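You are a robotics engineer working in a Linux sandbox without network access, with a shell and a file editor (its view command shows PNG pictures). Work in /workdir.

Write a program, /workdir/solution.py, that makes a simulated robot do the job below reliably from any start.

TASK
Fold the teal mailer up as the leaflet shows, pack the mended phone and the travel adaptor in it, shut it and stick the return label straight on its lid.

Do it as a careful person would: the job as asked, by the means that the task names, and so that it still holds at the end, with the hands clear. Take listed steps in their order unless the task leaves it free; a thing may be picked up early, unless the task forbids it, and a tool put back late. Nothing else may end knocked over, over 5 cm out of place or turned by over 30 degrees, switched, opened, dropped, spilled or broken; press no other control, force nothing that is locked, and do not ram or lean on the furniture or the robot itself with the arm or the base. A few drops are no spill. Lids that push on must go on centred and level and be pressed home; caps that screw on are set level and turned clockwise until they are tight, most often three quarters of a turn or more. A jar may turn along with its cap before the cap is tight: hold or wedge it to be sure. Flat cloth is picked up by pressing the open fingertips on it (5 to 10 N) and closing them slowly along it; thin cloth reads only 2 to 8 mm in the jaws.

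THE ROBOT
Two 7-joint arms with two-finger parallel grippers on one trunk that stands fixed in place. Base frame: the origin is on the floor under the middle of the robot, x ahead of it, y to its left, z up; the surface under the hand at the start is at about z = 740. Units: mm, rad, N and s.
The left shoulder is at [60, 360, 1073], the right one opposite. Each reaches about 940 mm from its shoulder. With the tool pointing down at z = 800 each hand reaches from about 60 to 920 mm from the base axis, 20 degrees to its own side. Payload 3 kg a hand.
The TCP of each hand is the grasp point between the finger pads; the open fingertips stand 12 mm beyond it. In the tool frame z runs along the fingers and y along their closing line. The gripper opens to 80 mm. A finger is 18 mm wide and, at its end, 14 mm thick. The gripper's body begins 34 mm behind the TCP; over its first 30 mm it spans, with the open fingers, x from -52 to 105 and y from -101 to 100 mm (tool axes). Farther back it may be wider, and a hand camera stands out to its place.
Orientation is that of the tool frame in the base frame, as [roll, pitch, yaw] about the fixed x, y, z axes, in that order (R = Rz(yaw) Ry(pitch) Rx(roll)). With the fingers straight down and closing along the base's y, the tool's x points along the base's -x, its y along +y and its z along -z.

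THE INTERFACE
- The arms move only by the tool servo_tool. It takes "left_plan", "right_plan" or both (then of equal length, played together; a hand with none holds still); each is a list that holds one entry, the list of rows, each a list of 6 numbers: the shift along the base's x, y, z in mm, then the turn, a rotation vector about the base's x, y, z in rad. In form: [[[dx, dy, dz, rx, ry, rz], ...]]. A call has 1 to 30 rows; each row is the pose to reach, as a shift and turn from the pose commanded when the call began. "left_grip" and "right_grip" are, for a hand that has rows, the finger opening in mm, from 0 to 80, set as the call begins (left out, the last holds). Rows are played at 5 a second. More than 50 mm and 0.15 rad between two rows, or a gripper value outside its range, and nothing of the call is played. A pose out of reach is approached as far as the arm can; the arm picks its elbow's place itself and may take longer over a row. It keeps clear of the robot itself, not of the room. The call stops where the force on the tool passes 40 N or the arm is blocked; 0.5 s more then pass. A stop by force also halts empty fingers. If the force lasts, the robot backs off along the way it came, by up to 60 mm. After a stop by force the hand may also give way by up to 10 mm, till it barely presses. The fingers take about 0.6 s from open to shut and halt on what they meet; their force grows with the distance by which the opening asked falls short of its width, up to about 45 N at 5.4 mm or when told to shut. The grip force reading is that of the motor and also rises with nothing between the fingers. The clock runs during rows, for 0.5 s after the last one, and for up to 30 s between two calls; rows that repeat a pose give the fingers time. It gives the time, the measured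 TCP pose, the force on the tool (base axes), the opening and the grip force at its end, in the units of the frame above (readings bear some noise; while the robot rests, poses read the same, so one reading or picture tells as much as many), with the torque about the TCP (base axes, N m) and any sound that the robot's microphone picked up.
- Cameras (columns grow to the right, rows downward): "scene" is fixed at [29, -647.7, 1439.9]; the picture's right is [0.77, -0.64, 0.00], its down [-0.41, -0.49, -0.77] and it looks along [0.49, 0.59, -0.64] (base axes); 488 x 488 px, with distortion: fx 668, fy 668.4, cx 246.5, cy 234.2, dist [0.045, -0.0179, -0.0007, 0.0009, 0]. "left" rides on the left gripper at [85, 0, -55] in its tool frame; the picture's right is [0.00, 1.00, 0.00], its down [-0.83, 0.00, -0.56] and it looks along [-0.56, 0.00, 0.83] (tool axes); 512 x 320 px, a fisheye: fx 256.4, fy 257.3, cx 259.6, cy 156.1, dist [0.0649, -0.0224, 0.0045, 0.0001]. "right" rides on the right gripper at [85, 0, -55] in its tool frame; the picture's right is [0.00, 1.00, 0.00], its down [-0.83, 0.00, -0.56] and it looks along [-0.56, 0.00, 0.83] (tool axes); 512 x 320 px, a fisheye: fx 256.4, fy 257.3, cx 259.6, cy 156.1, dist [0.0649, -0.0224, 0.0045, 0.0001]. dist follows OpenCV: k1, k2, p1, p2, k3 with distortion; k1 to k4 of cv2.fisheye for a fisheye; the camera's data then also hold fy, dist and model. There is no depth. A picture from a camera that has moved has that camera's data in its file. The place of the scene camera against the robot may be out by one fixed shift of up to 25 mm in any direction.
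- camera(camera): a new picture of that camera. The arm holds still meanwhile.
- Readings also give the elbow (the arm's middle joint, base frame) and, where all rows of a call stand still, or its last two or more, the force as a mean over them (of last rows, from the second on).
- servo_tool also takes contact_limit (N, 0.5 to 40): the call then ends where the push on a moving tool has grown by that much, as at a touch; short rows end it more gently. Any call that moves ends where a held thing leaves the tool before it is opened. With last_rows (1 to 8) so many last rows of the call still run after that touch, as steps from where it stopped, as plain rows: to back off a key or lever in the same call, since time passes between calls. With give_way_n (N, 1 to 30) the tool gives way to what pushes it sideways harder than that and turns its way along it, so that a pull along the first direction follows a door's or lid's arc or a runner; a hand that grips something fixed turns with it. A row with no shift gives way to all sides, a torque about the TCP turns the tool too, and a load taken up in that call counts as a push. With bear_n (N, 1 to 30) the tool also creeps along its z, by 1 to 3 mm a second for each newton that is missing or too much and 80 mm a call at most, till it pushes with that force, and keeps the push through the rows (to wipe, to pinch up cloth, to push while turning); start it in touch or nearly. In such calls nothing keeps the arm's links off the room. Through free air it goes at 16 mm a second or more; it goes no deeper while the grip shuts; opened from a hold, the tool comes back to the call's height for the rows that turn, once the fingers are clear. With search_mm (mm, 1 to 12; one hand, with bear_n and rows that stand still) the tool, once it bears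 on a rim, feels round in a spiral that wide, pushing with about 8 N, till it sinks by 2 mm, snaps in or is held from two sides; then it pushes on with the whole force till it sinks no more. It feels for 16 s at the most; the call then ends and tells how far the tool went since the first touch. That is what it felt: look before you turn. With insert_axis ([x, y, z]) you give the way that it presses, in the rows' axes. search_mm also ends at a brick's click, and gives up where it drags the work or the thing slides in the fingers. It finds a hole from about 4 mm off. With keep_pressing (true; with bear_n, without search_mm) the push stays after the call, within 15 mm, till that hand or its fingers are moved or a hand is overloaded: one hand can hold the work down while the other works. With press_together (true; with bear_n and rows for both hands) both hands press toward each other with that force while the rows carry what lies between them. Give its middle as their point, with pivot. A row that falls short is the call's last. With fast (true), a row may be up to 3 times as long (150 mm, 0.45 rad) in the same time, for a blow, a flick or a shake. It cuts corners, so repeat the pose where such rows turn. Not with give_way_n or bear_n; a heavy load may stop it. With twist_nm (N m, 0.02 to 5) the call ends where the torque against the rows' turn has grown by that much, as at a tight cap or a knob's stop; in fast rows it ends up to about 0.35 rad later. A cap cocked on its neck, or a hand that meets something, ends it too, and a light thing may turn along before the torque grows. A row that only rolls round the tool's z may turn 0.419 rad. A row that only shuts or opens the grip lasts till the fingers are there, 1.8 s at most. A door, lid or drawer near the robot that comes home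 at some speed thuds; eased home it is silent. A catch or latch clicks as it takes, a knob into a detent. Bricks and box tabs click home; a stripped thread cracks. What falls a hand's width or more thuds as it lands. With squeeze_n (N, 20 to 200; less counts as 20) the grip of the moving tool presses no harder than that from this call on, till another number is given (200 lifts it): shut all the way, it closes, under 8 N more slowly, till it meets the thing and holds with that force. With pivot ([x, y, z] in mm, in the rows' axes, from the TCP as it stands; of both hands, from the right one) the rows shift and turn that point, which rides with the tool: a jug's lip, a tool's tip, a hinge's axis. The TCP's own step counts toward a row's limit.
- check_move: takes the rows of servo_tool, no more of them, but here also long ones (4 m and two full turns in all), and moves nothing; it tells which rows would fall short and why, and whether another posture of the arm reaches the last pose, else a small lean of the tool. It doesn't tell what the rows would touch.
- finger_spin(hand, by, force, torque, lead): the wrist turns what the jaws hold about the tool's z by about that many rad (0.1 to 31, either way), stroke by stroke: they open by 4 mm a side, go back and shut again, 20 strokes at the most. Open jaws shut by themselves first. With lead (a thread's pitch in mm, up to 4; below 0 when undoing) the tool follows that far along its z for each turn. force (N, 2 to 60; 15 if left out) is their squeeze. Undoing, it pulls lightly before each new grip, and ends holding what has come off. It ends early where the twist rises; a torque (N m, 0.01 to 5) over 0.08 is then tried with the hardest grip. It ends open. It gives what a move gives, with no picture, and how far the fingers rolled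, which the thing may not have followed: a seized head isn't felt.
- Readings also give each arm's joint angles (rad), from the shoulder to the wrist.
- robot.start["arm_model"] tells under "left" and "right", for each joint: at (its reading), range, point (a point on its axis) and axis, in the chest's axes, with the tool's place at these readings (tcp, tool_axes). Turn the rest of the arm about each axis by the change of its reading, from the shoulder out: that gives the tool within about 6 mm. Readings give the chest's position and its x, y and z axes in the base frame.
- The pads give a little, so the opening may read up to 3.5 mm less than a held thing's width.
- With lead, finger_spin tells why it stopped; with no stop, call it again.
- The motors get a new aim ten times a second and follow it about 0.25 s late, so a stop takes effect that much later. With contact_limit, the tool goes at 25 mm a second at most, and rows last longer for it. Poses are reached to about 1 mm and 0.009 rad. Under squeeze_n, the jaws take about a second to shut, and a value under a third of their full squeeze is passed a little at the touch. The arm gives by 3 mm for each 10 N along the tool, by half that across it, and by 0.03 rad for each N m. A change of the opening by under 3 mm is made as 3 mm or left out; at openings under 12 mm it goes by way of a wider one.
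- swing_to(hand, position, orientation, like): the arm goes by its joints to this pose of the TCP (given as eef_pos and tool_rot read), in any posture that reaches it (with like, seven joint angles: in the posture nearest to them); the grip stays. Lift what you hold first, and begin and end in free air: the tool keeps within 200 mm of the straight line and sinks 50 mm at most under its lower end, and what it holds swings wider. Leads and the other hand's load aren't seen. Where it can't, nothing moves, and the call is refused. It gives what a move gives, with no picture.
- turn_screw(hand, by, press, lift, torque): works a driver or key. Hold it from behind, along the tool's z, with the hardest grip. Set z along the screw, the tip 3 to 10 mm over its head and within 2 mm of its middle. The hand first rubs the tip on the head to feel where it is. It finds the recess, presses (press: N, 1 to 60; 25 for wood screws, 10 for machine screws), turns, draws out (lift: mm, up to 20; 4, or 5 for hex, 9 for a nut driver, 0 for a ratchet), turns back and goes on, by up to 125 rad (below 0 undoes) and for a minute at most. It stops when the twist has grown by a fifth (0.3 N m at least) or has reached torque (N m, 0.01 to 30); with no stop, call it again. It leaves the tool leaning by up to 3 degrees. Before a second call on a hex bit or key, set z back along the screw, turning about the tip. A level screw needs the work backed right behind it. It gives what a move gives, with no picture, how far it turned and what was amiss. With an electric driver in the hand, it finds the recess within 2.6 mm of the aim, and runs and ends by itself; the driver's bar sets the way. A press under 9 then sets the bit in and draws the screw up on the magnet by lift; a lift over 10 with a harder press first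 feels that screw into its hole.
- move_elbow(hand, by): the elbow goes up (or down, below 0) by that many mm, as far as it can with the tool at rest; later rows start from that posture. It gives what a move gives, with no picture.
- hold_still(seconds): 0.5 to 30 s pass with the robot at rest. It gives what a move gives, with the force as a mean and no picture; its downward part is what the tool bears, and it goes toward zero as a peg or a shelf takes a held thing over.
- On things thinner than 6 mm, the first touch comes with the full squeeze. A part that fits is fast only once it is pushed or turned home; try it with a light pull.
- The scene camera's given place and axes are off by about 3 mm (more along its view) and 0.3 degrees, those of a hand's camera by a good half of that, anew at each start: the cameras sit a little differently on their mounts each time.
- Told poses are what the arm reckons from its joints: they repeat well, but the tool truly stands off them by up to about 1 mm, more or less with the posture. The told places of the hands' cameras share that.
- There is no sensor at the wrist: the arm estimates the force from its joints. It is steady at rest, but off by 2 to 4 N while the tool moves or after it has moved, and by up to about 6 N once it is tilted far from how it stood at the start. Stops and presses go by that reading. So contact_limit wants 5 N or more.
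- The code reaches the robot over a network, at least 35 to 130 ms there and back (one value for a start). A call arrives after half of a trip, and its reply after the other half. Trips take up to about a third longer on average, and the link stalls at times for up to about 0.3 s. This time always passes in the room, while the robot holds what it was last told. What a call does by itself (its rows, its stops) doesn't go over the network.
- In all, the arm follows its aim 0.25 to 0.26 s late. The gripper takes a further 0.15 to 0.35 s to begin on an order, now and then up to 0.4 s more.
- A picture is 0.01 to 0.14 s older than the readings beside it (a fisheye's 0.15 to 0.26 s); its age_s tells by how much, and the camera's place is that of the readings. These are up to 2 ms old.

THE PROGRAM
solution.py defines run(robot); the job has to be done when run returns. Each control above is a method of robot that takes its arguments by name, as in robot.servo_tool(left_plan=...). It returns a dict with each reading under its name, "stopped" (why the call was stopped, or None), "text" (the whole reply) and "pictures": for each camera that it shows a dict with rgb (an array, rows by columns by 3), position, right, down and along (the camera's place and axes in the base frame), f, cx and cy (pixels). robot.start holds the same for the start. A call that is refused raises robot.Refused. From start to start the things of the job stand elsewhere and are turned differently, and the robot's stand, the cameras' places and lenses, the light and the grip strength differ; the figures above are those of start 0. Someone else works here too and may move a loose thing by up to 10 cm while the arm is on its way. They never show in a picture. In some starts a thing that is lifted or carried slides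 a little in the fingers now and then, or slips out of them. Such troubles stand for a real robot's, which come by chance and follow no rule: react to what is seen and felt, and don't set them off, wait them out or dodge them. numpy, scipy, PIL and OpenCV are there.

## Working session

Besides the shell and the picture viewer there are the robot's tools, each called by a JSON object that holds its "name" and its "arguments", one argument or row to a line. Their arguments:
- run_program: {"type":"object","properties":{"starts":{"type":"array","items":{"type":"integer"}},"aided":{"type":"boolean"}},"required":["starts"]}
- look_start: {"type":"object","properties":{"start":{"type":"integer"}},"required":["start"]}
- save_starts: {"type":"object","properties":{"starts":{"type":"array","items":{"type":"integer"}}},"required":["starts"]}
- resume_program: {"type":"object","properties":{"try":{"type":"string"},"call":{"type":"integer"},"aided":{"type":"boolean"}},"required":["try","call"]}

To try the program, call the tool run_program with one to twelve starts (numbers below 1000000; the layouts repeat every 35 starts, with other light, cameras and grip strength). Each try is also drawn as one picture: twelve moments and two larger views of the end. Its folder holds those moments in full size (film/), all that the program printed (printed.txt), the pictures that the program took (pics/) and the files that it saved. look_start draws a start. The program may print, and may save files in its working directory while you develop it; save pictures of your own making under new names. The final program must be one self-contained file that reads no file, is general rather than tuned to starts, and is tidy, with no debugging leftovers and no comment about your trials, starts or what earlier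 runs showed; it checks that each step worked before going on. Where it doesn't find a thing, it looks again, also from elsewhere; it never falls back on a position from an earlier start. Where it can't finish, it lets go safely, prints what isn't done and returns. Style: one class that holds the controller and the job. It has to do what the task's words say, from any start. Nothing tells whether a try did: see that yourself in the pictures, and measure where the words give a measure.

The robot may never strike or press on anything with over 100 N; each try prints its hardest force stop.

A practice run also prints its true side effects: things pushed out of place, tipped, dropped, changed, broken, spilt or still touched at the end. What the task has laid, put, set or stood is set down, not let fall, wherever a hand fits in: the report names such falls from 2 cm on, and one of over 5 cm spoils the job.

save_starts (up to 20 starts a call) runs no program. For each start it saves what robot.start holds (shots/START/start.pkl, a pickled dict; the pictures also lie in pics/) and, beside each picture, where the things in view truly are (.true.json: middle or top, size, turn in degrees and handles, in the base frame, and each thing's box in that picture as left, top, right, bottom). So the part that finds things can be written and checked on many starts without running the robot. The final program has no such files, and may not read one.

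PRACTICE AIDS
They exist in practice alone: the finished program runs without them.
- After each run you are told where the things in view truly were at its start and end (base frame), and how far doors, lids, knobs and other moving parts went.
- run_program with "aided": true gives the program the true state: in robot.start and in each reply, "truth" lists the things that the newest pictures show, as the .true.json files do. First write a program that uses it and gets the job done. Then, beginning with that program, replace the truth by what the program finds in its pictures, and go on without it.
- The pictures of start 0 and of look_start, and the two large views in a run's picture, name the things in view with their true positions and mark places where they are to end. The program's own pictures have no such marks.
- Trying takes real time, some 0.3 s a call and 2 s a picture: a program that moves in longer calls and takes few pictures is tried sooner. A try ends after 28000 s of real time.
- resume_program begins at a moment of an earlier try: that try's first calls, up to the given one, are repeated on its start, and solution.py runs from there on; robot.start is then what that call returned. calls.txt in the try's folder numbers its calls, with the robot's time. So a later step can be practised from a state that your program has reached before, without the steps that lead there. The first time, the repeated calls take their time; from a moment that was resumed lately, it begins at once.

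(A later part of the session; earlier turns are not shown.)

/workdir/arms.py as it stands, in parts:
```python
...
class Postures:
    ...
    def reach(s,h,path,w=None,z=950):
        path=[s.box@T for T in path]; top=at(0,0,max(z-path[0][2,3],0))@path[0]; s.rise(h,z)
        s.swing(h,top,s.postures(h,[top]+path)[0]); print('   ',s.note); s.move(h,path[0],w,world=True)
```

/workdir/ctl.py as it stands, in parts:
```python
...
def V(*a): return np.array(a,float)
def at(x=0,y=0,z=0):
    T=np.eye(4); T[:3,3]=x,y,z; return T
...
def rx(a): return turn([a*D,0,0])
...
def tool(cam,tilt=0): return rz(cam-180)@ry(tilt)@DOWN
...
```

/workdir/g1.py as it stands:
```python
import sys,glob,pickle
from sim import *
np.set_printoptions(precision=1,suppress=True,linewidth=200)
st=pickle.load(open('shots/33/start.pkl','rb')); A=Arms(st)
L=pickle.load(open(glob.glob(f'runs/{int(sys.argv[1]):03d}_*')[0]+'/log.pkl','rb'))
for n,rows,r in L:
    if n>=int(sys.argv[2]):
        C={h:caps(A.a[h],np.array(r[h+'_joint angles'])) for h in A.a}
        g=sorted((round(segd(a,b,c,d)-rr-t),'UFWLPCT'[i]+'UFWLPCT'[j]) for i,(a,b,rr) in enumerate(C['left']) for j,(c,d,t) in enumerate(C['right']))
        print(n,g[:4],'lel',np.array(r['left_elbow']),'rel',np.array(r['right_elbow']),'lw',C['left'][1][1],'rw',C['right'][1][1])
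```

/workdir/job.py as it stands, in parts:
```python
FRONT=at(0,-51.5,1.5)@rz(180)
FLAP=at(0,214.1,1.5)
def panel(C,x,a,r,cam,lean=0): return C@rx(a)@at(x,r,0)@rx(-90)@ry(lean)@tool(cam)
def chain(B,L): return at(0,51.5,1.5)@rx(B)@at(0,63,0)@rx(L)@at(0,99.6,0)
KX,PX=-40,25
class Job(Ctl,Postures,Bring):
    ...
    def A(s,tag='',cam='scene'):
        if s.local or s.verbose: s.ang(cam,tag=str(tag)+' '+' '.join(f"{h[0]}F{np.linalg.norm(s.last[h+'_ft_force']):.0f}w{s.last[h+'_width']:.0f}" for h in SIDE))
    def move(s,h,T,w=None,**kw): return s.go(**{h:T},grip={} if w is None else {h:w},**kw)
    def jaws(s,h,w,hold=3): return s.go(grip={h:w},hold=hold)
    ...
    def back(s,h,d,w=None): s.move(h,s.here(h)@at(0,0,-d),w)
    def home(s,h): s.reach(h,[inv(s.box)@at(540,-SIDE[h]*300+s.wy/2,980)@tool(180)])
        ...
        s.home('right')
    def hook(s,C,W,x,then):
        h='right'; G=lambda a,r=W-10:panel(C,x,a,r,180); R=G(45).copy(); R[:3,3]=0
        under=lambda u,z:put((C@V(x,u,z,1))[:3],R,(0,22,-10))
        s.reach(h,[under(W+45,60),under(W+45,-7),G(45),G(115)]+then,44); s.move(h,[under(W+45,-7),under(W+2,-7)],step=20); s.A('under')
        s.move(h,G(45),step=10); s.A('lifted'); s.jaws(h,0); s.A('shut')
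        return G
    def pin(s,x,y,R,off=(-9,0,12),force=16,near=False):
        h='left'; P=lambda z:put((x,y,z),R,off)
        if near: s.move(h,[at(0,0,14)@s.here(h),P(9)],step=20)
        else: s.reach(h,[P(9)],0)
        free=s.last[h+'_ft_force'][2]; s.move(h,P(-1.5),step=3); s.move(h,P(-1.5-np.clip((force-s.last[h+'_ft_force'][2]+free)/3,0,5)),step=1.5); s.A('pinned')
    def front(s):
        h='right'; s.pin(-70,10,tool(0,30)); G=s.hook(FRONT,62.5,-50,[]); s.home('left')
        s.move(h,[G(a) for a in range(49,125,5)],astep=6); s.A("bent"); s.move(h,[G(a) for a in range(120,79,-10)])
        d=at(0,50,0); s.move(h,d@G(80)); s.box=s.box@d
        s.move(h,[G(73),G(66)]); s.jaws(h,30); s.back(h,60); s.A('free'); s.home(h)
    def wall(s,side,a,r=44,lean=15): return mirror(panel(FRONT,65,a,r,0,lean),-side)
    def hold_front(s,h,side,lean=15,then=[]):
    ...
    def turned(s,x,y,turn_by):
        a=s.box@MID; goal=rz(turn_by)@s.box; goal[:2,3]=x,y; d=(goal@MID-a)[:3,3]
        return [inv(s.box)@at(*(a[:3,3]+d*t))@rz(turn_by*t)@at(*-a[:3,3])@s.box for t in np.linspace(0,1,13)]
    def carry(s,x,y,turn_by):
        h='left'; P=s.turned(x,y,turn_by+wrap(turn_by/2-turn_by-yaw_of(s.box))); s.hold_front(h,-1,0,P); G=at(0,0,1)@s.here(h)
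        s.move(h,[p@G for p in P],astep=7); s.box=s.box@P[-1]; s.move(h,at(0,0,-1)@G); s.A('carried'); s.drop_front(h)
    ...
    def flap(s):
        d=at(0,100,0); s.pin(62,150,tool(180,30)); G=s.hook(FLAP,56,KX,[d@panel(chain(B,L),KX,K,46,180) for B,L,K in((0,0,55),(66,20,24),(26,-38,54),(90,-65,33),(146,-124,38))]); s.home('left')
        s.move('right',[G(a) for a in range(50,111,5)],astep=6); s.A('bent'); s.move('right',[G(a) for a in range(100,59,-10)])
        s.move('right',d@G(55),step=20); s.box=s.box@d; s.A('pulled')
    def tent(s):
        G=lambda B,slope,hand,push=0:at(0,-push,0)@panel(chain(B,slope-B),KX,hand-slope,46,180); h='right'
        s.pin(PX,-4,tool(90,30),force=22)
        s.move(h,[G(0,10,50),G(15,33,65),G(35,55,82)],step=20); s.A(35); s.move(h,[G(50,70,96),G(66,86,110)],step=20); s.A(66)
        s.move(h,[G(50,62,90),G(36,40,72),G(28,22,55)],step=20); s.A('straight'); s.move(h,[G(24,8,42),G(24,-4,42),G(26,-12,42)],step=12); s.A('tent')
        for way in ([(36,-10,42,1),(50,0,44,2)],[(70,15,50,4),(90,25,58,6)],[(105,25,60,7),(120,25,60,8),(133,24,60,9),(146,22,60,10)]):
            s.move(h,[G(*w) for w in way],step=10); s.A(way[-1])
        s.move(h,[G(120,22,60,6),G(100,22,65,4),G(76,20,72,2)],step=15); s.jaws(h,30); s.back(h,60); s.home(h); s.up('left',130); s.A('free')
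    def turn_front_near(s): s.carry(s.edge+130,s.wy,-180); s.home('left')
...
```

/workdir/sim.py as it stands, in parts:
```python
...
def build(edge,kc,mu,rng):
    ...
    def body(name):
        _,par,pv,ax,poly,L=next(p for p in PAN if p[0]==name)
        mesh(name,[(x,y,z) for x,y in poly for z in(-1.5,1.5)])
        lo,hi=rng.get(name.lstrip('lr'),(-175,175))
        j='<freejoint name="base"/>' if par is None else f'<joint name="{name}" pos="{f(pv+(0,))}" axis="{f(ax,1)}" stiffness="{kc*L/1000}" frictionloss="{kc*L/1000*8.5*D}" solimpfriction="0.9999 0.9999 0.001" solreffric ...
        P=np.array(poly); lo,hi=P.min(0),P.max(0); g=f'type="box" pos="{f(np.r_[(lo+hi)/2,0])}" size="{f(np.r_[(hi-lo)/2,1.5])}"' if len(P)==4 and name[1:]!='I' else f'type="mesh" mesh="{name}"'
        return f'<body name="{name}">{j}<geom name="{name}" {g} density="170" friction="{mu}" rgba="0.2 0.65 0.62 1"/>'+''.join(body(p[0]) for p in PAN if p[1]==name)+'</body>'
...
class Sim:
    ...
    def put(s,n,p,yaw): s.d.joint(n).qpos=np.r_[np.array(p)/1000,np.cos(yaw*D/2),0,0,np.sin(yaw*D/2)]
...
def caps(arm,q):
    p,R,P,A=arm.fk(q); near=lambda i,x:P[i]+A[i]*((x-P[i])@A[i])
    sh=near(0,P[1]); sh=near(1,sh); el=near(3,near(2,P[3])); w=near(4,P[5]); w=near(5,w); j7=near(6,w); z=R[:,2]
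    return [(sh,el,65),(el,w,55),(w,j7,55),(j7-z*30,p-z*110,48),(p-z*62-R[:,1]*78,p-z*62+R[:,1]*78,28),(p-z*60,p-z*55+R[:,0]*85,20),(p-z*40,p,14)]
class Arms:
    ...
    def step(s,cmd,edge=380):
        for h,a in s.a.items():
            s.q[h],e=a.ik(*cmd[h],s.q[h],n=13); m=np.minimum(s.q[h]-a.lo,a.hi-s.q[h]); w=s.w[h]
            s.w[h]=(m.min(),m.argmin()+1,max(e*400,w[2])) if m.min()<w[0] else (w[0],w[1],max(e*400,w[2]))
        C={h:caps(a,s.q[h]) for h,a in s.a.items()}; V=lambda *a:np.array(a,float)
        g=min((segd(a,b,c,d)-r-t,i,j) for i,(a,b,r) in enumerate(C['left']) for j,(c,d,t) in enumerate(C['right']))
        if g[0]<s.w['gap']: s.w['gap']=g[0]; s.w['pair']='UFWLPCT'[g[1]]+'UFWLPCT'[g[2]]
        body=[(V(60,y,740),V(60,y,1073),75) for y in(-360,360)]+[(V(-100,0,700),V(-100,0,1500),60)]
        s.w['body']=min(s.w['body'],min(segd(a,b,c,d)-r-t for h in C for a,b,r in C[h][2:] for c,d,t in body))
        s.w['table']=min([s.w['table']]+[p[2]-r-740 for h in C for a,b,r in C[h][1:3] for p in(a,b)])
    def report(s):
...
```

View /workdir/v/a.png

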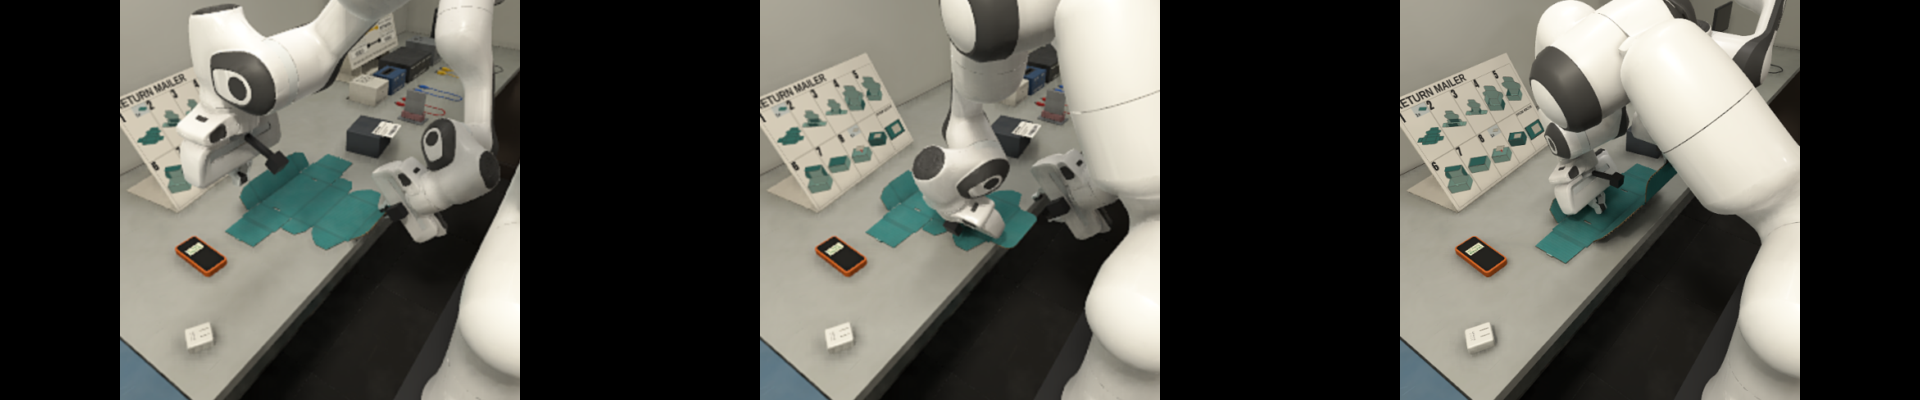

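```bash
cd /workdir && grep -l "would meet" runs/*/printed.txt; grep -h "would meet" runs/*/printed.txt | cut -c1-220; python3 - <<'E'
import re
s=open('sim.py').read()
s=s.replace("return [(sh,el,65),(el,w,55),(w,j7,55),","return [(sh,el,65),(el,w,55),(w,j7,55),(w-A[5]*75,w-A[5]*40+(el-w)*0.45,52),")
s=s.replace("'UFWLPCT'","'UFWBLPCT'").replace("C[h][1:3] for p","C[h][1:4] for p")
open('sim.py','w').write(s)
s=open('g1.py').read().replace("'UFWLPCT'","'UFWBLPCT'"); open('g1.py','w').write(s)
E
python3 g1.py 44 83
```

```text
runs/013_start22/printed.txt
runs/019_start22/printed.txt
runs/026_start7/printed.txt
runs/039_start33/printed.txt
runs/044_start33/printed.txt
{'stopped': None, 'text': "right hand would fall short: row 1, 2 (row 1: the arm would meet the robot's body; short by 41.0 mm and 0.297 rad; another posture of the arm reaches the last pose)", 'right hand would fall sho
   # 3 ["right hand out of reach, approached as far as the arm can: row 20 (row 20: the arm would meet the robot's body; short by 6.0 mm and 0.035 rad)"]
   # 4 ["right hand out of reach, approached as far as the arm can: row 1 (row 1: the arm would meet the robot's body; short by 17.0 mm and 0.122 rad)"]
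   # 5 ["right hand out of reach, approached as far as the arm can: row 1 (row 1: the arm would meet the robot's body; short by 34.0 mm and 0.0 rad)"]
   # 6 ['left hand out of reach, approached as far as the arm can: row 19 (row 19: the arm would meet the other arm; short by 10.0 mm and 0.07 rad)']
   # 7 ['left hand out of reach, approached as far as the arm can: row 1 (row 1: the arm would meet the other arm; short by 21.0 mm and 0.14 rad)']
   # 9 ['left hand out of reach, approached as far as the arm can: row 1 (row 1: the arm would meet the other arm; short by 0.0 mm and 0.122 rad)']
   # 7 ['right hand out of reach, approached as far as the arm can: row 14 (row 14: the arm would meet the other arm; short by 4.0 mm and 0.0 rad)']
   # 8 ["left hand out of reach, approached as far as the arm can: row 6 (row 6: the arm would meet the robot's body; short by 19.0 mm and 0.052 rad)"]
   # 14 ['right hand out of reach, approached as far as the arm can: row 14 (row 14: the arm would meet the other arm; short by 9.0 mm and 0.052 rad)']
   # 83 ['right hand out of reach, approached as far as the arm can: row 2 (row 2: the arm would meet the other arm; short by 9.0 mm and 0.035 rad)']
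83 [(11, 'BP'), (52, 'BL'), (61, 'BW'), (74, 'FP')] lel [ 343.1  329.  1233. ] rel [ 303.9 -409.1 1284.1] lw [570.4 140.8 974.6] rw [ 379.6  -57.8 1125.4]
```

```bash
cd /workdir && python3 g1.py 39 13 | head -3; python3 - <<'E'
s=open('job.py').read()
s=s.replace("KX,PX=-40,25","KX,PX,KL=-45,30,25")
s=s.replace("def hook(s,C,W,x,then):\n        h='right'; G=lambda a,r=W-10:panel(C,x,a,r,180)","def hook(s,C,W,x,then,lean=0):\n        h='right'; G=lambda a,r=W-10:panel(C,x,a,r,180,lean)")
s=s.replace("panel(chain(B,L),KX,K,46,180) for B,L,K in((0,0,55),(66,20,24),(26,-38,54),(90,-65,33),(146,-124,38))])","panel(chain(B,L),KX,K,46,180,-KL) for B,L,K in((0,0,55),(66,20,24),(26,-38,54),(90,-65,33),(146,-124,38))],-KL)")
s=s.replace("KX,hand-slope,46,180)","KX,hand-slope,46,180,-KL)").replace("s.pin(PX,-4,tool(90,30),force=22)","s.pin(PX,-4,tool(90,36),force=22)")
open('job.py','w').write(s)
E
python3 - <<'E'
import os; os.chdir('/workdir')
exec(open('ctl.py').read()); exec(open('job.py').read().split('class Job')[0])
print(panel(FLAP,-45,90,46,180,-25))
E
time python3 off.py 1 5 0,10,.8,100 2>&1 | cut -c1-230
```

```text
[[ -0.9   0.    0.4 -45. ]
 [  0.    1.    0.  214.1]
 [ -0.4   0.   -0.9  47.5]
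 [  0.    0.    0.    1. ]]
== front
    left margin 0.40 out 330 [-0.06, -0.13, 0.39, 2.59, 0.92, 0.7, 1.18]
[5] pinned lF16w-0 rF0w80 | base [ 0.  -0.   1.5] yaw -90.0 tilt 0 | <fina~base:8 <finb~base:8 lF:16 | l:j4 0.44 r:j4 0.98 gap 150CP
    right margin 0.40 out 236 [-0.43, 0.43, 1.65, 2.51, -1.53, 1.12, 0.69]
[9] under lF16w-0 rF0w44 | base [-0.  -0.   1.5] yaw -90.0 tilt 0 | <fina~base:8 <finb~base:8 lF:16 | l:j4 0.61 r:j4 0.54 gap 69CP
[11] lifted lF19w-0 rF4w44 F=19 lbe=2 lW=2 lO=3 | base [0.1 0.5 5.3] yaw -89.7 tilt 3 | <fina~base:10 <finb~base:9 >fina~F:3 lF:19 | l:j4 0.61 r:j4 0.69 gap 68CP
[13] shut lF16w-0 rF2w2 F=44 lbe=3 lW=2 lO=3 | base [0.2 1.3 1.5] yaw -89.3 tilt 0 | <fina~base:10 <finb~base:11 >fina~F:3 lF:19 | l:j4 0.61 r:j4 0.69 gap 71CP
    left margin 0.40 out 330 [-0.21, -0.08, 0.23, 2.41, 0.02, 0.8, 0.0]
[18] bent lF0w-0 rF7w2 F=122 lbe=3 lfe=-4 lW=2 lO=3 | base [0.5 0.9 1.9] yaw -89.4 tilt 0 | <fina~base:4 | l:j4 0.44 r:j2 0.45 gap 65CP
[24] free lF0w-0 rF0w30 F=65 lbe=3 lfe=-4 lW=2 lO=3 | base [1.3 0.3 1.8] yaw -90.0 tilt 0 |  | l:j4 0.62 r:j2 0.52 gap 150PL
    right margin 0.40 out 330 [-1.38, 0.57, 1.66, 2.33, -0.7, 1.0, 0.73]
== turn_lid_near
    left margin 0.38 out 134 [0.53, -0.17, -0.05, 2.63, -0.04, 0.66, -1.06]
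[31] round lF0w66 rF0w30 F=64 lbe=3 lfe=-4 lW=2 lO=3 | base [1.3 0.3 1.7] yaw -90.0 tilt 0 |  | l:j4 0.38 r:j4 0.71 gap 152BW
[33] held lF8w2 rF0w30 B=2 F=87 lbe=3 lfe=-4 lW=2 lO=3 | base [ 0.  -0.4  1.5] yaw -90.0 tilt 0 | <finb~F:21 lF:13 | l:j4 0.42 r:j4 0.71 gap 270WP
[37] carried lF5w2 rF0w30 B=2 F=87 lbe=3 lfe=-4 lW=2 lO=3 | base [0.7 1.  1.5] yaw 89.7 tilt 0 | lF:16 | l:j7 0.38 r:j4 0.71 gap 46BP
[42] sense F=60 lbe=3 lfe=-4 lW=2 lO=2 | base [-0.4  2.5  2.4] yaw 92.2 tilt 1 | <finb~F:7 | l:j7 0.35 r:j4 0.71 gap 76BP
== flap
    left margin 0.40 out 326 [-0.06, -0.15, 0.45, 2.61, 0.97, 0.67, 1.22]
[48] pinned lF16w-0 rF0w30 F=60 lbe=3 lfe=-4 lW=2 lO=2 | base [-0.  -0.   2.5] yaw 92.2 tilt 1 | <fina~L:8 <finb~L:8 lF:16 | l:j7 0.31 r:j4 0.71 gap 84BP
    right margin 0.00 out 196 [-0.67, 1.35, 1.62, 2.74, -2.33, 1.35, 0.46]
[52] under lF16w-0 rF0w44 F=60 lbe=3 lfe=-3 lW=2 lO=2 | base [ 0.  -0.   2.5] yaw 92.2 tilt 1 | <fina~L:8 <finb~L:8 lF:16 | l:j4 0.61 r:j5 0.02 MISS 3 gap 69CP
[54] lifted lF17w-0 rF4w44 F=60 lbe=3 lfe=-3 lW=2 lO=2 K=20 | base [ 1.7 -1.2  3. ] yaw 93.0 tilt 1 | <fina~L:11 <finb~L:8 lF:18 | l:j4 0.61 r:j5 0.04 gap 70CP
[56] shut lF17w-0 rF7w2 F=60 lbe=3 lfe=-3 lW=2 lO=2 K=42 | base [ 5.8 -3.6  2.6] yaw 94.3 tilt 1 | <fina~L:10 <finb~L:7 lF:17 | l:j4 0.61 r:j5 0.09 gap 73CP
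    left margin 0.40 out 330 [-0.25, -0.08, 0.27, 2.41, 0.03, 0.8, -0.0]
[61] bent lF0w-0 rF15w2 F=60 lbe=3 lfe=-3 lW=2 lO=2 K=108 | base [ 0.4 -1.6  2.4] yaw 92.9 tilt 1 | <fina~L:5 rF:16 | l:j4 0.42 r:j5 0.09 gap 70CP
[64] pulled lF0w-0 rF0w2 F=60 lbe=3 lfe=-3 lW=2 lO=2 L=-2 K=57 | base [-2.9 -1.8  1.7] yaw 92.1 tilt 0 | rF:14 | l:j4 0.62 r:j2 0.26 gap 247PW
== tent
    left margin 0.40 out 330 [-0.13, 0.44, 0.57, 1.86, 0.06, 1.47, 0.48]
[69] pinned lF23w-0 rF1w2 F=60 lbe=3 lfe=-3 lW=2 lO=2 L=-2 K=57 | base [-2.9 -1.8  1.5] yaw 92.1 tilt 0 | <fina~base:11 <finb~base:11 lF:23 | l:j2 0.91 r:j5 0.27 gap 155CP
[71] 35 lF23w-0 rF4w2 B=35 F=60 lbe=3 lfe=-3 lW=2 lO=2 L=17 K=32 | base [-2.8 -2.5  1.5] yaw 92.3 tilt 0 | <fina~base:11 <finb~base:12 lF:23 rF:10 rH:10 | l:j2 0.91 r:j5 0.27 gap 73BP
[73] 66 lF23w-0 rF5w2 B=62 F=60 lbe=3 lfe=-3 lO=2 L=23 K=27 | base [-2.8 -2.7  1.5] yaw 92.3 tilt 0 | <fina~base:11 <finb~base:12 lF:23 | l:j2 0.91 r:j2 0.27 gap -1BP
[75] straight lF23w-0 rF1w2 B=23 F=60 lbe=3 lfe=-3 lO=2 K=32 | base [-2.7 -2.7  1.5] yaw 92.3 tilt 0 | <fina~base:11 <finb~base:12 lF:23 rF:9 | l:j2 0.91 r:j2 0.30 gap 3BP
[77] tent lF23w-0 rF14w2 B=12 F=60 lbe=3 lfe=-3 lO=2 L=-17 K=48 | base [-2.5 -3.9  1.5] yaw 92.5 tilt 0 | <fina~base:11 <finb~base:12 lF:23 rF:15 rH:15 | l:j2 0.91 r:j5 0.18 gap 169CP
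[79] (50, 0, 44, 2) lF25w-0 rF19w2 B=35 F=60 lbe=2 lfe=-3 lO=2 L=-30 K=41 | base [-1.8 -6.5  1.5] yaw 92.9 tilt 0 | <fina~base:11 <finb~base:13 lF:26 lH:12 rF:22 rH:22 | l:j2 0.91 r:j5 0.19 gap 168CP
[81] (90, 25, 58, 6) lF25w-0 rF19w2 B=82 F=60 lbe=2 lfe=-3 lO=2 L=-56 K=34 | base [-1.8 -7.   1.5] yaw 93.1 tilt 0 | <fina~base:10 <finb~base:13 lF:25 lH:11 rF:22 rH:20 | l:j2 0.91 r:j5 0.31 gap 94BP
[83] (146, 22, 60, 10) lF25w-0 rF24w2 B=138 F=60 lfe=-3 L=-118 K=42 | base [-1.8 -7.8  1.5] yaw 93.4 tilt 0 | <fina~base:10 <finb~base:12 lF:25 lH:11 rF:26 rH:22 | l:j2 0.91 r:j4 0.49 gap 53BP
    right margin 0.40 out 330 [-1.38, 0.57, 1.66, 2.33, -0.7, 1.0, 0.73]
[91] free lF0w-0 rF0w30 B=72 F=60 lfe=-3 L=-51 K=50 | base [-2.  -5.9  1.5] yaw 92.8 tilt 0 | <fina~base:11 <finb~base:12 lF:25 lH:10 rF:21 rH:18 | l:j2 0.91 r:j4 0.38 gap 58BP
== turn_front_near
    left margin 0.40 out 81 [1.58, 0.77, -1.21, 1.86, 0.82, 1.15, 1.66]
[96] round lF0w66 rF0w30 B=72 F=59 lfe=-3 L=-51 K=50 | base [-2.  -5.9  1.5] yaw 92.8 tilt 0 |  | l:j7 0.44 r:j4 0.71 gap 53BP
[98] held lF14w2 rF0w30 B=68 F=87 lfe=-3 L=-52 K=50 | base [-5.2 -0.5  1.5] yaw 92.0 tilt 0 | <finb~F:29 lF:18 | l:j7 0.53 r:j4 0.71 gap 60BP
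[102] carried lF8w2 rF0w30 B=67 F=87 lfe=-3 L=-52 K=50 | base [-5.   0.8  1.5] yaw -89.7 tilt 0 | lF:27 lH:9 | l:j4 0.49 r:j4 0.71 gap 54BP
[107] sense B=66 F=61 lfe=-3 L=-52 K=50 | base [-6.8  2.1  1.5] yaw -87.9 tilt 0 | <finb~F:8 lF:8 | l:j4 0.37 r:j4 0.71 gap 239BP
    left margin 0.40 out 330 [1.11, -0.16, -1.09, 2.41, -0.2, 0.82, 0.17]Traceback (most recent call last):
  File "/workdir/g1.py", line 5, in <module>
    L=pickle.load(open(glob.glob(f'runs/{int(sys.argv[1]):03d}_*')[0]+'/log.pkl','rb'))
                  ~~~~^^^^^^^^^^^^^^^^^^^^^^^^^^^^^^^^^^^^^^^^^^^^^^^^^^^^^^^^^^^^^^^^
FileNotFoundError: [Errno 2] No such file or directory: 'runs/039_start33/log.pkl'

real	0m17.880s
user	0m17.986s
sys	0m0.084s
```

```bash
cd /workdir && python3 - <<'E'
s=open('job.py').read()
s=s.replace("KX,PX,KL=-45,30,25","KX,PX=-45,25").replace(",180,-KL)",",180)").replace("],-KL)","])").replace("then,lean=0):","then):").replace("panel(C,x,a,r,180,lean)","panel(C,x,a,r,180)")
s=s.replace("s.pin(PX,-4,tool(90,36),force=22)","R=tool(90,40); s.pin(68,-4,R,force=22)")
s=s.replace("s.move(h,[G(50,70,96),G(66,86,110)],step=20); s.A(66)","s.move(h,[G(50,68,92),G(62,80,102)],step=20); s.A(66)")
s=s.replace("s.A('straight'); s.move(h,[G(24,8,42)","s.A('straight'); s.pin(PX,-4,R,force=22,near=True); s.move(h,[G(24,8,42)")
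s=s.replace("[(70,15,50,4),(90,25,58,6)],[(105,25,60,7),(120,25,60,8),(133,24,60,9),(146,22,60,10)]","[(70,15,48,4),(90,25,54,6)],[(105,25,54,7),(120,25,54,8),(133,24,54,9),(146,22,52,10)]").replace("G(120,22,60,6),G(100,22,65,4),G(76,20,72,2)","G(120,22,54,6),G(100,22,60,4),G(76,20,70,2)")
open('job.py','w').write(s)
E
time python3 off.py 3 4 0,10,.8,100 2>&1 | sed 's/lbe=. //;s/lfe=-. //;s/lW=. //;s/lO=. //' | cut -c1-200 | tail -13
```

```text
== tent
    left margin 0.40 out 330 [-0.05, 0.42, 0.41, 1.85, 0.1, 1.55, 0.38]
[69] pinned lF23w-0 rF0w2 F=60 K=56 | base [-1.1 -0.6  1.5] yaw 92.1 tilt 0 | <fina~base:11 <finb~base:12 lF:23 | l:j2 0.94 r:j4 0.57 gap 171CP
[71] 35 lF23w-0 rF4w2 B=37 F=60 L=15 K=32 | base [-0.9 -1.6  1.6] yaw 92.5 tilt 0 | <fina~base:11 <finb~base:13 lF:23 rF:9 rH:9 | l:j2 0.94 r:j4 0.54 gap 85BP
[73] 66 lF23w-0 rF4w2 B=62 F=60 L=16 K=26 | base [-0.9 -2.2  1.5] yaw 92.7 tilt 0 | <fina~base:11 <finb~base:13 lF:23 | l:j2 0.94 r:j4 0.71 gap 13BP
[75] straight lF23w-0 rF1w2 B=24 F=60 K=32 | base [-0.8 -1.6  1.5] yaw 92.3 tilt 0 | <fina~base:11 <finb~base:13 lF:23 | l:j2 0.94 r:j4 0.52 gap 26BP
[79] pinned lF23w-0 rF1w2 B=24 F=60 K=32 | base [-2.  -1.6  1.5] yaw 92.0 tilt 0 | <fina~base:11 <finb~base:11 lF:23 | l:j2 0.90 r:j4 0.52 gap 150BB
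[81] tent lF23w-0 rF13w2 B=13 F=60 L=-18 K=48 | base [-1.7 -3.   1.5] yaw 92.3 tilt 0 | <fina~base:11 <finb~base:12 lF:23 rF:14 rH:14 | l:j2 0.90 r:j4 0.52 gap 164BB
[83] (50, 0, 44, 2) lF25w-0 rF19w2 B=35 F=60 L=-28 K=39 | base [-1.1 -5.5  1.5] yaw 92.7 tilt 0 | <fina~base:11 <finb~base:13 lF:25 lH:11 rF:21 rH:21 | l:j2 0.90 r:j4 0.53 gap 166CP
[85] (90, 25, 54, 6) lF25w-0 rF19w2 B=82 F=60 L=-54 K=29 | base [-1.  -6.   1.5] yaw 92.8 tilt 0 | <fina~base:10 <finb~base:13 lF:25 lH:10 rF:22 rH:21 | l:j2 0.90 r:j4 0.53 gap 97BP
[87] (146, 22, 52, 10) lF25w-0 rF24w2 B=138 F=60 L=-117 K=33 | base [-1.  -6.8  1.5] yaw 93.2 tilt 0 | <fina~base:10 <finb~base:12 lF:25 lH:10 rF:26 rH:22 | l:j2 0.90 r:j4 0.60 gap 65BP
    right margin 0.40 out 330 [-1.43, 0.38, 1.68, 2.35, -0.49, 0.9, 0.58]
[95] free lF0w-0 rF0w30 B=72 F=59 L=-50 K=48 | base [-1.2 -4.9  1.5] yaw 92.5 tilt 0 | <fina~base:11 <finb~base:12 lF:25 lH:10 rF:21 rH:18 | l:j2 0.90 r:j4 0.54 gap 70BP
real	0m8.199s
user	0m8.139s
sys	0m0.145s
```

```bash
cd /workdir && python3 - <<'E'
s=open('job.py').read()
s=s.replace("KX,PX=-45,25","KX,PX=-48,18").replace("s.pin(68,-4,R","s.pin(74,-4,R").replace("[G(50,68,92),G(62,80,102)]","[G(46,62,86),G(57,72,92)]").replace("G(50,62,90),G(36,40,72)","G(48,58,84),G(36,40,70)")
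open('job.py','w').write(s)
E
python3 off.py 3 4 0,10,.8,100 2>&1 | sed 's/lbe=. //;s/lfe=-. //;s/lW=. //;s/lO=. //' | cut -c1-200 | tail -11; python3 mk.py flap turn_front_near 42
```

```text
[69] pinned lF23w-0 rF0w2 F=60 K=56 | base [-1.2 -0.6  1.5] yaw 92.1 tilt 0 | <fina~base:11 <finb~base:12 lF:23 | l:j2 0.95 r:j4 0.56 gap 175CP
[71] 35 lF21w-0 rF4w2 B=37 F=60 L=14 K=32 | base [-1.  -1.8  1.8] yaw 92.5 tilt 0 | <fina~base:11 <finb~base:15 lF:26 rF:9 rH:9 | l:j2 0.95 r:j4 0.53 gap 89BP
[73] 66 lF22w-0 rF4w2 B=55 F=60 L=15 K=24 | base [-1.  -2.3  1.9] yaw 92.8 tilt 0 | <fina~base:13 <finb~base:16 lF:26 | l:j2 0.95 r:j4 0.70 gap 42BP
[75] straight lF23w-0 rF1w2 B=23 F=60 L=2 K=31 | base [-0.8 -1.5  1.5] yaw 92.3 tilt 0 | <fina~base:11 <finb~base:16 lF:26 | l:j2 0.95 r:j4 0.51 gap 55BP
[79] pinned lF23w-0 rF1w2 B=23 F=60 L=2 K=31 | base [-2.6 -1.7  1.5] yaw 91.9 tilt 0 | <fina~base:11 <finb~base:11 lF:23 | l:j2 0.89 r:j4 0.51 gap 148BB
[81] tent lF23w-0 rF13w2 B=11 F=60 L=-15 K=47 | base [-2.2 -3.4  1.5] yaw 92.2 tilt 0 | <fina~base:11 <finb~base:12 lF:23 rF:14 rH:14 | l:j2 0.89 r:j4 0.51 gap 162BB
[83] (50, 0, 44, 2) lF26w-0 rF23w2 B=30 F=60 L=-20 K=37 | base [-1.5 -6.4  1.5] yaw 92.6 tilt 0 | <fina~base:11 <finb~base:13 lF:26 lH:13 rF:24 rH:23 | l:j2 0.89 r:j4 0.52 gap 165CP
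[85] (90, 25, 54, 6) lF26w-0 rF19w2 B=80 F=60 L=-53 K=28 | base [-1.4 -6.9  1.5] yaw 92.7 tilt 0 | <fina~base:10 <finb~base:13 lF:26 lH:13 rF:25 rH:24 | l:j2 0.89 r:j4 0.52 gap 95BP
[87] (146, 22, 52, 10) lF25w-0 rF24w2 B=137 F=60 L=-117 K=33 | base [-1.4 -7.3  1.5] yaw 92.9 tilt 0 | <fina~base:10 <finb~base:13 lF:26 lH:12 rF:26 rH:21 | l:j2 0.89 r:j4 0.59 gap 63BP
    right margin 0.40 out 330 [-1.38, 0.57, 1.66, 2.33, -0.7, 1.0, 0.73]
[95] free lF0w-0 rF0w30 B=71 F=59 L=-49 K=47 | base [-1.7 -5.3  1.5] yaw 92.4 tilt 0 | <fina~base:11 <finb~base:13 lF:25 lH:11 rF:20 rH:17 | l:j2 0.89 r:j4 0.53 gap 69BP
resume 042_start33 call 53
```

{"name": "resume_program", "arguments": {
  "try": "042_start33",
  "call": 53,
  "aided": true
}}

```text
start 33: the program ran to its end; ended at 183 s after 72 calls; force stops 0; side effects: none; picture: runs/045_start33/film.png
truly, at the start (base frame, mm): teal mailer middle [545.0, 33.0, 741.0], turned -99.0 degrees; mended phone middle [655.0, 378.0, 748.0], turned 86.0 degrees; teal mailer inside top [549.0, 32.0, 743.0], turned -99.0 degrees; travel adaptor middle [496.0, 517.0, 751.0], turned 148.0 degrees; return label middle [546.0, -275.0, 815.0], turned -81.0 degrees; label feeder middle [596.0, -267.0, 777.0], turned -81.0 degrees; teal mailer right lid wing middle [692.0, -92.0, 741.0], turned to 0.0 degrees (shut 90.0, open 0.0); teal mailer right back ear middle [609.0, -86.0, 741.0], turned to 0.0 degrees (shut 90.0, open 0.0); teal mailer right wall top middle [521.0, -120.0, 741.0], turned to -0.0 degrees (shut 90.0, open 0.0); teal mailer right outer wall middle [526.0, -86.0, 741.0], turned to -0.0 degrees (shut 90.0, open 0.0); teal mailer right inner wall middle [516.0, -154.0, 741.0], turned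 to -0.0 degrees (shut 90.0, open 0.0); teal mailer lid middle [707.0, 7.0, 741.0], turned to -0.0 degrees (shut 90.0, open 0.0); teal mailer left inner wall middle [574.0, 219.0, 741.0], turned to -0.0 degrees (shut 90.0, open 0.0); teal mailer back wall middle [627.0, 20.0, 741.0], turned to -0.0 degrees (shut 90.0, open 0.0); teal mailer left wall top middle [569.0, 186.0, 741.0], turned to -0.0 degrees (shut 90.0, open 0.0); teal mailer tuck flap middle [784.0, -5.0, 741.0], turned to -0.0 degrees (shut 90.0, open 0.0)
truly, at the end (base frame, mm): teal mailer middle [517.0, 82.0, 741.0], turned 84.0 degrees; mended phone middle [655.0, 378.0, 748.0], turned 86.0 degrees; teal mailer inside top [513.0, 82.0, 743.0], turned 84.0 degrees; travel adaptor middle [496.0, 517.0, 751.0], turned 148.0 degrees; return label middle [546.0, -275.0, 815.0], turned -81.0 degrees; label feeder middle [596.0, -267.0, 777.0], turned -81.0 degrees; teal mailer right inner wall middle [538.0, 269.0, 742.0], turned to -0.1 degrees (shut 90.0, open 0.0); teal mailer right wall top middle [534.0, 235.0, 742.0], turned to 0.1 degrees (shut 90.0, open 0.0); teal mailer right front ear middle [600.0, 180.0, 764.0], turned to -0.1 degrees (shut 90.0, open 0.0); teal mailer right outer wall middle [530.0, 201.0, 742.0], turned to 0.1 degrees (shut 90.0, open 0.0); teal mailer right lid wing middle [386.0, 197.0, 794.0], turned to 1.3 degrees (shut 90.0, open 0.0); teal mailer right back ear middle [449.0, 197.0, 748.0], turned to 1.3 degrees (shut 90.0, open 0.0); teal mailer left inner wall middle [496.0, -106.0, 742.0], turned to -0.0 degrees (shut 90.0, open 0.0); teal mailer left wall top middle [500.0, -72.0, 742.0], turned to 0.0 degrees (shut 90.0, open 0.0); laptop disk middle [568.0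, -525.0, 797.0], turned 0.0 degrees; teal mailer left front ear middle [576.0, -33.0, 764.0], turned to 1.0 degrees (shut 90.0, open 0.0)
truly, parts that move: teal mailer right lid wing turns from 90 (shut) to 0 (open) degrees: 0 at the start, 0 to 1.6 on the way, 1.3 at the end; teal mailer right back ear turns from 90 (shut) to 0 (open) degrees: 0 at the start, 0 to 1.9 on the way, 1.3 at the end; teal mailer right wall top turns from 90 (shut) to 0 (open) degrees: -0 at the start, -0.1 to 0.1 on the way, 0.1 at the end; teal mailer right outer wall turns from 90 (shut) to 0 (open) degrees: -0 at the start, -0 to 1.8 on the way, 0.1 at the end; teal mailer right inner wall turns from 90 (shut) to 0 (open) degrees: -0 at the start, -0.1 to -0 on the way, -0.1 at the end; teal mailer lid turns from 90 (shut) to 0 (open) degrees: -0 at the start, -5.2 to 104.6 on the way, 40 at the end; teal mailer left inner wall turns from 90 (shut) to 0 (open) degrees: -0 at the start, -0 to -0 on the way, -0 at the end; teal mailer back wall turns from 90 (shut) to 0 (open) degrees: -0 at the start, -0.1 to 57.2 on the way, 11.7 at the end
== flap 53 79
    left margin 0.40 out 325 [-0.05, -0.07, 0.47, 2.53, 0.92, 0.65, 1.25]
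[59] pinned lF18w0 rF1w30 | base [-0.  0.  2.] yaw 90.0 tilt 0
    right margin 0.40 out 228 [-0.59, 0.52, 1.74, 2.57, -1.61, 1.16, 0.67]
[63] under lF18w0 rF3w44 | base [-0.  0.  2.] yaw 90.0 tilt 0
[65] lifted lF19w0 rF5w44 rbe=2 rW=2 rO=2 K=18 | base [-0. -1.  4.] yaw 91.0 tilt 2
[67] shut lF17w0 rF4w3 K=44 | base [ 2. -2.  2.] yaw 91.0 tilt 0
    left margin 0.40 out 330 [-0.06, -0.07, 0.11, 2.41, 0.01, 0.8, 0.05]
[72] bent lF1w0 rF7w3 K=110 | base [-3. -1.  2.] yaw 90.0 tilt 0
[75] pulled lF1w0 rF3w3 L=-2 K=57 | base [-4. -2.  2.] yaw 90.0 tilt 0
== tent 75 112
    left margin 0.40 out 330 [-0.08, 0.51, 0.48, 1.74, 0.04, 1.59, 0.42]
[80] pinned lF24w0 rF3w3 F=39 L=-2 K=56 | base [-3. -2.  2.] yaw 90.0 tilt 0
[82] 35 lF22w0 rF5w3 B=38 F=39 L=11 K=34 | base [-4. -5.  2.] yaw 90.0 tilt 1
[84] 66 lF21w0 rF7w3 B=57 F=39 L=10 K=26 | base [-4. -5.  2.] yaw 91.0 tilt 0
[86] straight lF21w0 rF3w3 B=23 F=39 K=33 | base [-3. -5.  2.] yaw 90.0 tilt 0
[90] pinned lF22w0 rF3w3 B=23 F=41 K=33 | base [-4. -4.  1.] yaw 90.0 tilt 0
[92] tent lF19w0 rF9w3 B=4 F=41 L=-5 K=44 | base [-4. -7.  1.] yaw 90.0 tilt 0
[94] (50, 0, 44, 2) lF19w0 rF16w3 B=19 F=45 L=-5 K=33 | base [ -3. -12.   1.] yaw 90.0 tilt 0
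[96] (90, 25, 54, 6) lF16w0 rF10w3 B=17 F=48 L=42 K=-3 | base [  1. -25.   1.] yaw 91.0 tilt 0
[98] (146, 22, 52, 10) lF16w0 rF29w10 F=48 L=105 K=-78 | base [  1. -24.   1.] yaw 91.0 tilt 0
    right margin 0.40 out 330 [-1.42, 0.6, 1.67, 2.34, -0.72, 1.01, 0.71]
[106] free lF1w0 rF1w30 B=14 F=48 L=38 | base [ -1. -20.   1.] yaw 91.0 tilt 0
== turn_front_near 106 154
    left margin 0.40 out 77 [1.52, 0.82, -1.16, 1.75, 0.83, 1.19, 1.67]
[111] round lF2w66 rF2w30 B=14 F=35 L=39 | base [ 4. -9. 12.] yaw 88.0 tilt 11
[113] held lF2w0 rF1w30 B=12 F=41 | base [12. 11.  1.] yaw 84.0 tilt 0
[117] carried lF1w0 rF1w30 B=12 F=48 L=40 | base [-13. -10.   1.] yaw 83.0 tilt 0
[122] sense B=12 F=48 L=40 | base [-14. -10.   1.] yaw 84.0 tilt 0
    left margin 0.40 out 330 [0.92, -0.11, -0.86, 2.41, -0.12, 0.81, 0.14]
```

```bash
cd /workdir && cp job.py job_tent.py && python3 - <<'E'
s=open('sim.py').read()
s=s.replace("lo,hi=rng.get(name.lstrip('lr'),(-175,175))","lo,hi=rng.get(name.lstrip('lr'),(-5,141) if name!='K' else (-90,141))")
open('sim.py','w').write(s)
s=open('job.py').read()
a=s.index("    def hook("); b=s.index("    def pin(")
s=s[:a]+'''    def hook(s,h,G,C,W,x,then):
        R=G(45).copy(); R[:3,3]=0; under=lambda u,z:put((C@V(x,u,z,1))[:3],R,(0,22*np.sign(R[2,1])*-1,-10))
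        s.reach(h,[under(W+45,60),under(W+45,-7),G(45)]+then,44); s.move(h,[under(W+45,-7),under(W+2,-7)],step=20); s.A('under')
        s.move(h,G(45),step=10); s.A('lifted'); s.jaws(h,0); s.A('shut')
'''+s[b:]
a=s.index("    def front(s)"); b=s.index("    def wall(")
s=s[:a]+'''    def F(s,a,b=0,dz=0): return at(0,51.5,1.5+dz)@rx(-b)@at(0,-51.5,-1.5)@panel(FRONT,FX,a,52.5,FC)
    def K(s,a): return panel(FLAP,KX,a,46,0)
    def front(s):
        h='right'; s.pin(-75,20,tool(0,35)); P=s.turned(s.edge+235,s.wy,TURN)
        s.hook(h,s.F,FRONT,62.5,FX,[s.F(88)]+[p@s.F(88) for p in P]+[P[-1]@s.F(a,b) for b,a in SWING]); s.home('left')
        s.move(h,[s.F(a) for a in range(48,89,5)],astep=6); s.A('up')
        s.move(h,[p@s.F(88) for p in P],astep=7); s.box=s.box@P[-1]; s.A('carried')
    def flap(s):
        h='left'; s.hook(h,s.K,FLAP,56,KX,[s.K(110)])
        s.move(h,[s.K(a) for a in range(50,111,5)],astep=6); s.A('bent'); s.move(h,[s.K(a) for a in range(100,49,-10)]); s.A('back')
    def rear(s):
        h='right'
        for b,a in SWING:
            s.move(h,[at(0,2,0)@s.F(a,b,-2)],step=12,astep=6); s.A((b,a))
            if b==108: s.jaws('left',30); s.back('left',60); s.home('left'); s.A('alone')
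        for b,a in((125,12),(110,20),(90,32),(72,45),(36,65),(0,80)): s.move(h,s.F(a,b,0 if b>72 else 1),step=20); s.A((b,a))
    def turn_back(s):
        h='right'; P=s.turned(s.edge+130,s.wy,-TURN); s.move(h,[p@s.F(80) for p in P],astep=7); s.box=s.box@P[-1]; s.A('carried')
        s.move(h,[s.F(a) for a in range(84,125,5)],astep=6); s.A("bent"); s.move(h,[s.F(a) for a in range(116,65,-10)]); s.jaws(h,30); s.back(h,60); s.A('free'); s.home(h)
'''+s[b:]
a=s.index("    def carry(")
s=s[:a]+"STAGES=['setup','front','flap','rear','turn_back']\n"
s=s.replace("KX,PX=-48,18","import os\nKX,FX,FC,TURN=eval(os.environ.get('P','48,45,0,180'))\nSWING=[(10,85),(20,80),(32,70),(45,60),(58,48),(70,37),(82,27),(95,17),(108,8),(118,5),(128,4),(138,4)]")
open('job.py','w').write(s)
E
python3 off.py 1 4 180,10,.8,80 2>&1 | cut -c1-200
```

```text
== front
    left margin 0.40 out 330 [0.01, -0.09, 0.28, 2.57, 0.99, 0.75, 1.07]
[5] pinned lF16w-0 rF0w80 | base [ 0.  -0.   1.5] yaw -90.0 tilt 0 | <fina~base:8 <finb~base:8 lF:16 | l:j4 0.47 r:j4 0.98 gap 155CP
    right margin -0.25 out 35 [-0.46, -1.69, 1.6, 2.22, 1.28, 0.93, 2.15]
[9] under lF16w-0 rF0w44 | base [ 0.  -0.   1.5] yaw -90.0 tilt 0 | <fina~base:8 <finb~base:8 lF:16 | l:j4 0.64 r:j2 0.02 MISS 104 gap 12PP body 0
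[11] lifted lF18w-0 rF6w44 F=22 | base [-0.  -0.   2.4] yaw -90.0 tilt 1 | <fina~base:18 <finb~base:8 >finb~F:4 lF:18 | l:j4 0.64 r:j2 0.02 MISS 73 gap 17PP body 39
[13] shut lF16w-0 rF3w2 F=44 | base [0.1 1.1 1.5] yaw -89.7 tilt 0 | <fina~base:17 <finb~base:7 >finb~F:3 lF:20 | l:j4 0.64 r:j2 0.02 MISS 59 gap 33PT body 39
    left margin 0.40 out 330 [-0.13, -0.08, 0.15, 2.41, 0.02, 0.8, 0.01]
[18] up lF0w-0 rF5w2 F=86 | base [-0.   1.6  1.9] yaw -89.9 tilt 0 | <fina~base:3 <finb~base:0 | l:j4 0.47 r:j2 0.02 MISS 59 gap -0PP body 39
[21] carried lF0w-0 rF5w2 B=3 F=85 | base [1.2 1.8 2.3] yaw 89.4 tilt 1 |  | l:j4 0.62 r:j2 0.31 gap 119BL
== flap
    left margin -0.02 out 300 [0.25, -0.63, 0.5, 3.06, -1.38, 0.22, 0.49]
[25] under lF0w44 rF5w2 B=3 F=85 | base [1.1 1.5 2.6] yaw 89.6 tilt 1 |  | l:j4 0.05 r:j2 0.31 gap 101PF body 9
[27] lifted lF1w44 rF4w2 B=5 F=85 L=3 | base [1.  1.3 2.5] yaw 89.6 tilt 1 | <finb~K:1 | l:j4 0.28 r:j2 0.31 gap 127FF
[29] shut lF9w2 rF8w2 F=84 L=5 K=38 | base [1.5 4.1 2.8] yaw 89.8 tilt 1 | <finb~K:16 lF:9 lH:9 | l:j4 0.28 r:j2 0.31 gap 127FF
[31] bent lF9w2 rF6w2 B=2 F=85 L=6 K=103 | base [ 1.  -0.4  2.9] yaw 89.4 tilt 2 | lF:10 | l:j4 0.31 r:j2 0.31 gap 25LF
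[33] back lF8w2 rF8w2 B=2 F=84 L=4 K=45 | base [1.7 4.1 2.9] yaw 89.9 tilt 2 | lF:8 lH:8 | l:j4 0.32 r:j2 0.31 gap 35WF
== rear
[35] (10, 85) lF4w2 rF4w2 B=10 F=83 L=4 K=46 | base [ 1.6  5.7 10.7] yaw 89.8 tilt 10 |  | l:j4 0.32 r:j2 0.33 gap 94FF
[37] (20, 80) lF2w2 rF3w2 B=13 F=81 L=8 K=46 | base [ 1.7  8.  21.5] yaw 89.8 tilt 17 |  | l:j4 0.32 r:j2 0.34 gap 82FF
[39] (32, 70) lF2w2 rF2w2 B=17 F=75 L=12 K=47 | base [ 1.5 12.7 33.8] yaw 89.7 tilt 26 |  | l:j4 0.32 r:j2 0.36 gap 78FF
[41] (45, 60) lF5w2 rF6w2 B=28 F=68 L=14 K=47 | base [ 0.9 19.8 43.5] yaw 89.5 tilt 38 |  | l:j4 0.32 r:j2 0.38 gap 72FF
[43] (58, 48) lF6w2 rF10w2 B=40 F=57 L=14 K=47 | base [ 0.6 28.4 51.3] yaw 89.3 tilt 50 | rF:11 rH:9 | l:j4 0.32 r:j2 0.41 gap 70FF
[45] (70, 37) lF6w2 rF11w2 B=56 F=46 L=11 K=47 | base [ 0.6 37.7 55. ] yaw 89.2 tilt 63 | rF:12 rH:9 | l:j4 0.32 r:j2 0.42 gap 65FF
[47] (82, 27) lF6w2 rF12w2 B=70 F=36 L=9 K=47 | base [ 0.7 48.  56.7] yaw 89.2 tilt 75 | rF:12 rH:9 | l:j4 0.32 r:j2 0.43 gap 57FF
[49] (95, 17) lF6w2 rF12w2 B=85 F=26 L=7 K=47 | base [ 0.7 59.6 56.3] yaw 89.2 tilt 89 | rF:12 rH:8 | l:j4 0.32 r:j2 0.42 gap 43FF
[51] (108, 8) lF6w2 rF12w2 B=100 F=18 L=5 K=46 | base [ 0.7 71.1 53.3] yaw 89.1 tilt 101 | rF:13 | l:j4 0.32 r:j2 0.40 gap 27FF
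    left margin 0.40 out 330 [0.09, -0.08, -0.07, 2.41, -0.01, 0.8, 0.03]
[57] alone lF0w30 rF10w2 B=96 F=22 L=5 K=47 | base [ 0.9 79.3 52.9] yaw 90.0 tilt 96 | rF:13 | l:j4 0.02 MISS 15 r:j2 0.40 gap 6LF body 3
[59] (118, 5) lF0w30 rF20w3 B=103 F=23 L=5 K=47 | base [ 0.9 88.6 51.9] yaw 89.9 tilt 103 | rF:21 | l:j4 0.62 r:j2 0.33 gap 151BL
[61] (128, 4) lF0w30 rF29w3 B=113 F=23 L=5 K=47 | base [ 0.9 97.7 49. ] yaw 90.0 tilt 114 | >fina~F:12 rF:30 | l:j4 0.62 r:j2 0.24 gap 177PP
[63] (138, 4) lF0w30 rF35w4 B=124 F=24 L=5 K=47 | base [  0.9 106.   44.3] yaw 90.1 tilt 125 | >fina~F:26 rF:36 rH:13 | l:j4 0.62 r:j2 0.12 gap 190PP
[65] (125, 12) lF0w30 rF18w2 B=112 F=27 L=5 K=47 | base [ 0.9 95.5 49.5] yaw 90.1 tilt 112 | >fina~F:27 rF:34 rH:13 | l:j4 0.62 r:j2 0.15 gap 185PP
[67] (110, 20) lF0w30 rF5w2 B=96 F=32 L=5 K=47 | base [ 0.9 83.  54.2] yaw 90.0 tilt 98 | rF:18 | l:j4 0.62 r:j2 0.22 gap 172PP
[69] (90, 32) lF0w30 rF0w2 B=75 F=41 L=5 K=47 | base [ 0.9 64.2 59.5] yaw 90.0 tilt 80 |  | l:j4 0.62 r:j2 0.28 gap 146BL
[71] (72, 45) lF0w30 rF0w2 B=71 F=41 L=5 K=47 | base [ 0.9 36.1 56.7] yaw 90.0 tilt 75 |  | l:j4 0.62 r:j2 0.34 gap 140BL
[73] (36, 65) lF0w30 rF4w2 B=64 F=58 L=5 K=47 | base [ 0.9  8.4 36.6] yaw 90.0 tilt 42 | rF:12 | l:j4 0.62 r:j2 0.37 gap 135PW
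[75] (0, 80) lF0w30 rF4w2 B=62 F=73 L=5 K=47 | base [0.9 0.5 6.4] yaw 90.0 tilt 5 |  | l:j4 0.62 r:j2 0.29 gap 139PW
== turn_back
[78] carried lF0w30 rF4w2 B=61 F=73 L=5 K=47 | base [ 0.5 -0.3  6.2] yaw -89.5 tilt 5 |  | l:j4 0.62 r:j7 0.25 gap 102PW
[80] bent lF0w30 rF13w2 B=48 F=117 L=2 K=47 | base [1.  4.2 6.5] yaw -90.0 tilt 5 | >palm~B:5 rF:15 | l:j4 0.62 r:j7 0.20 gap 53PL
[84] free lF0w30 rF0w30 B=50 F=62 L=2 K=47 | base [ 1.1 -3.4  1.5] yaw -90.0 tilt 0 | >palm~B:3 rF:10 | l:j4 0.62 r:j7 0.15 gap 54PL
    right margin 0.40 out 330 [-0.64, -0.06, 0.86, 2.37, 0.07, 0.81, 0.18]
```

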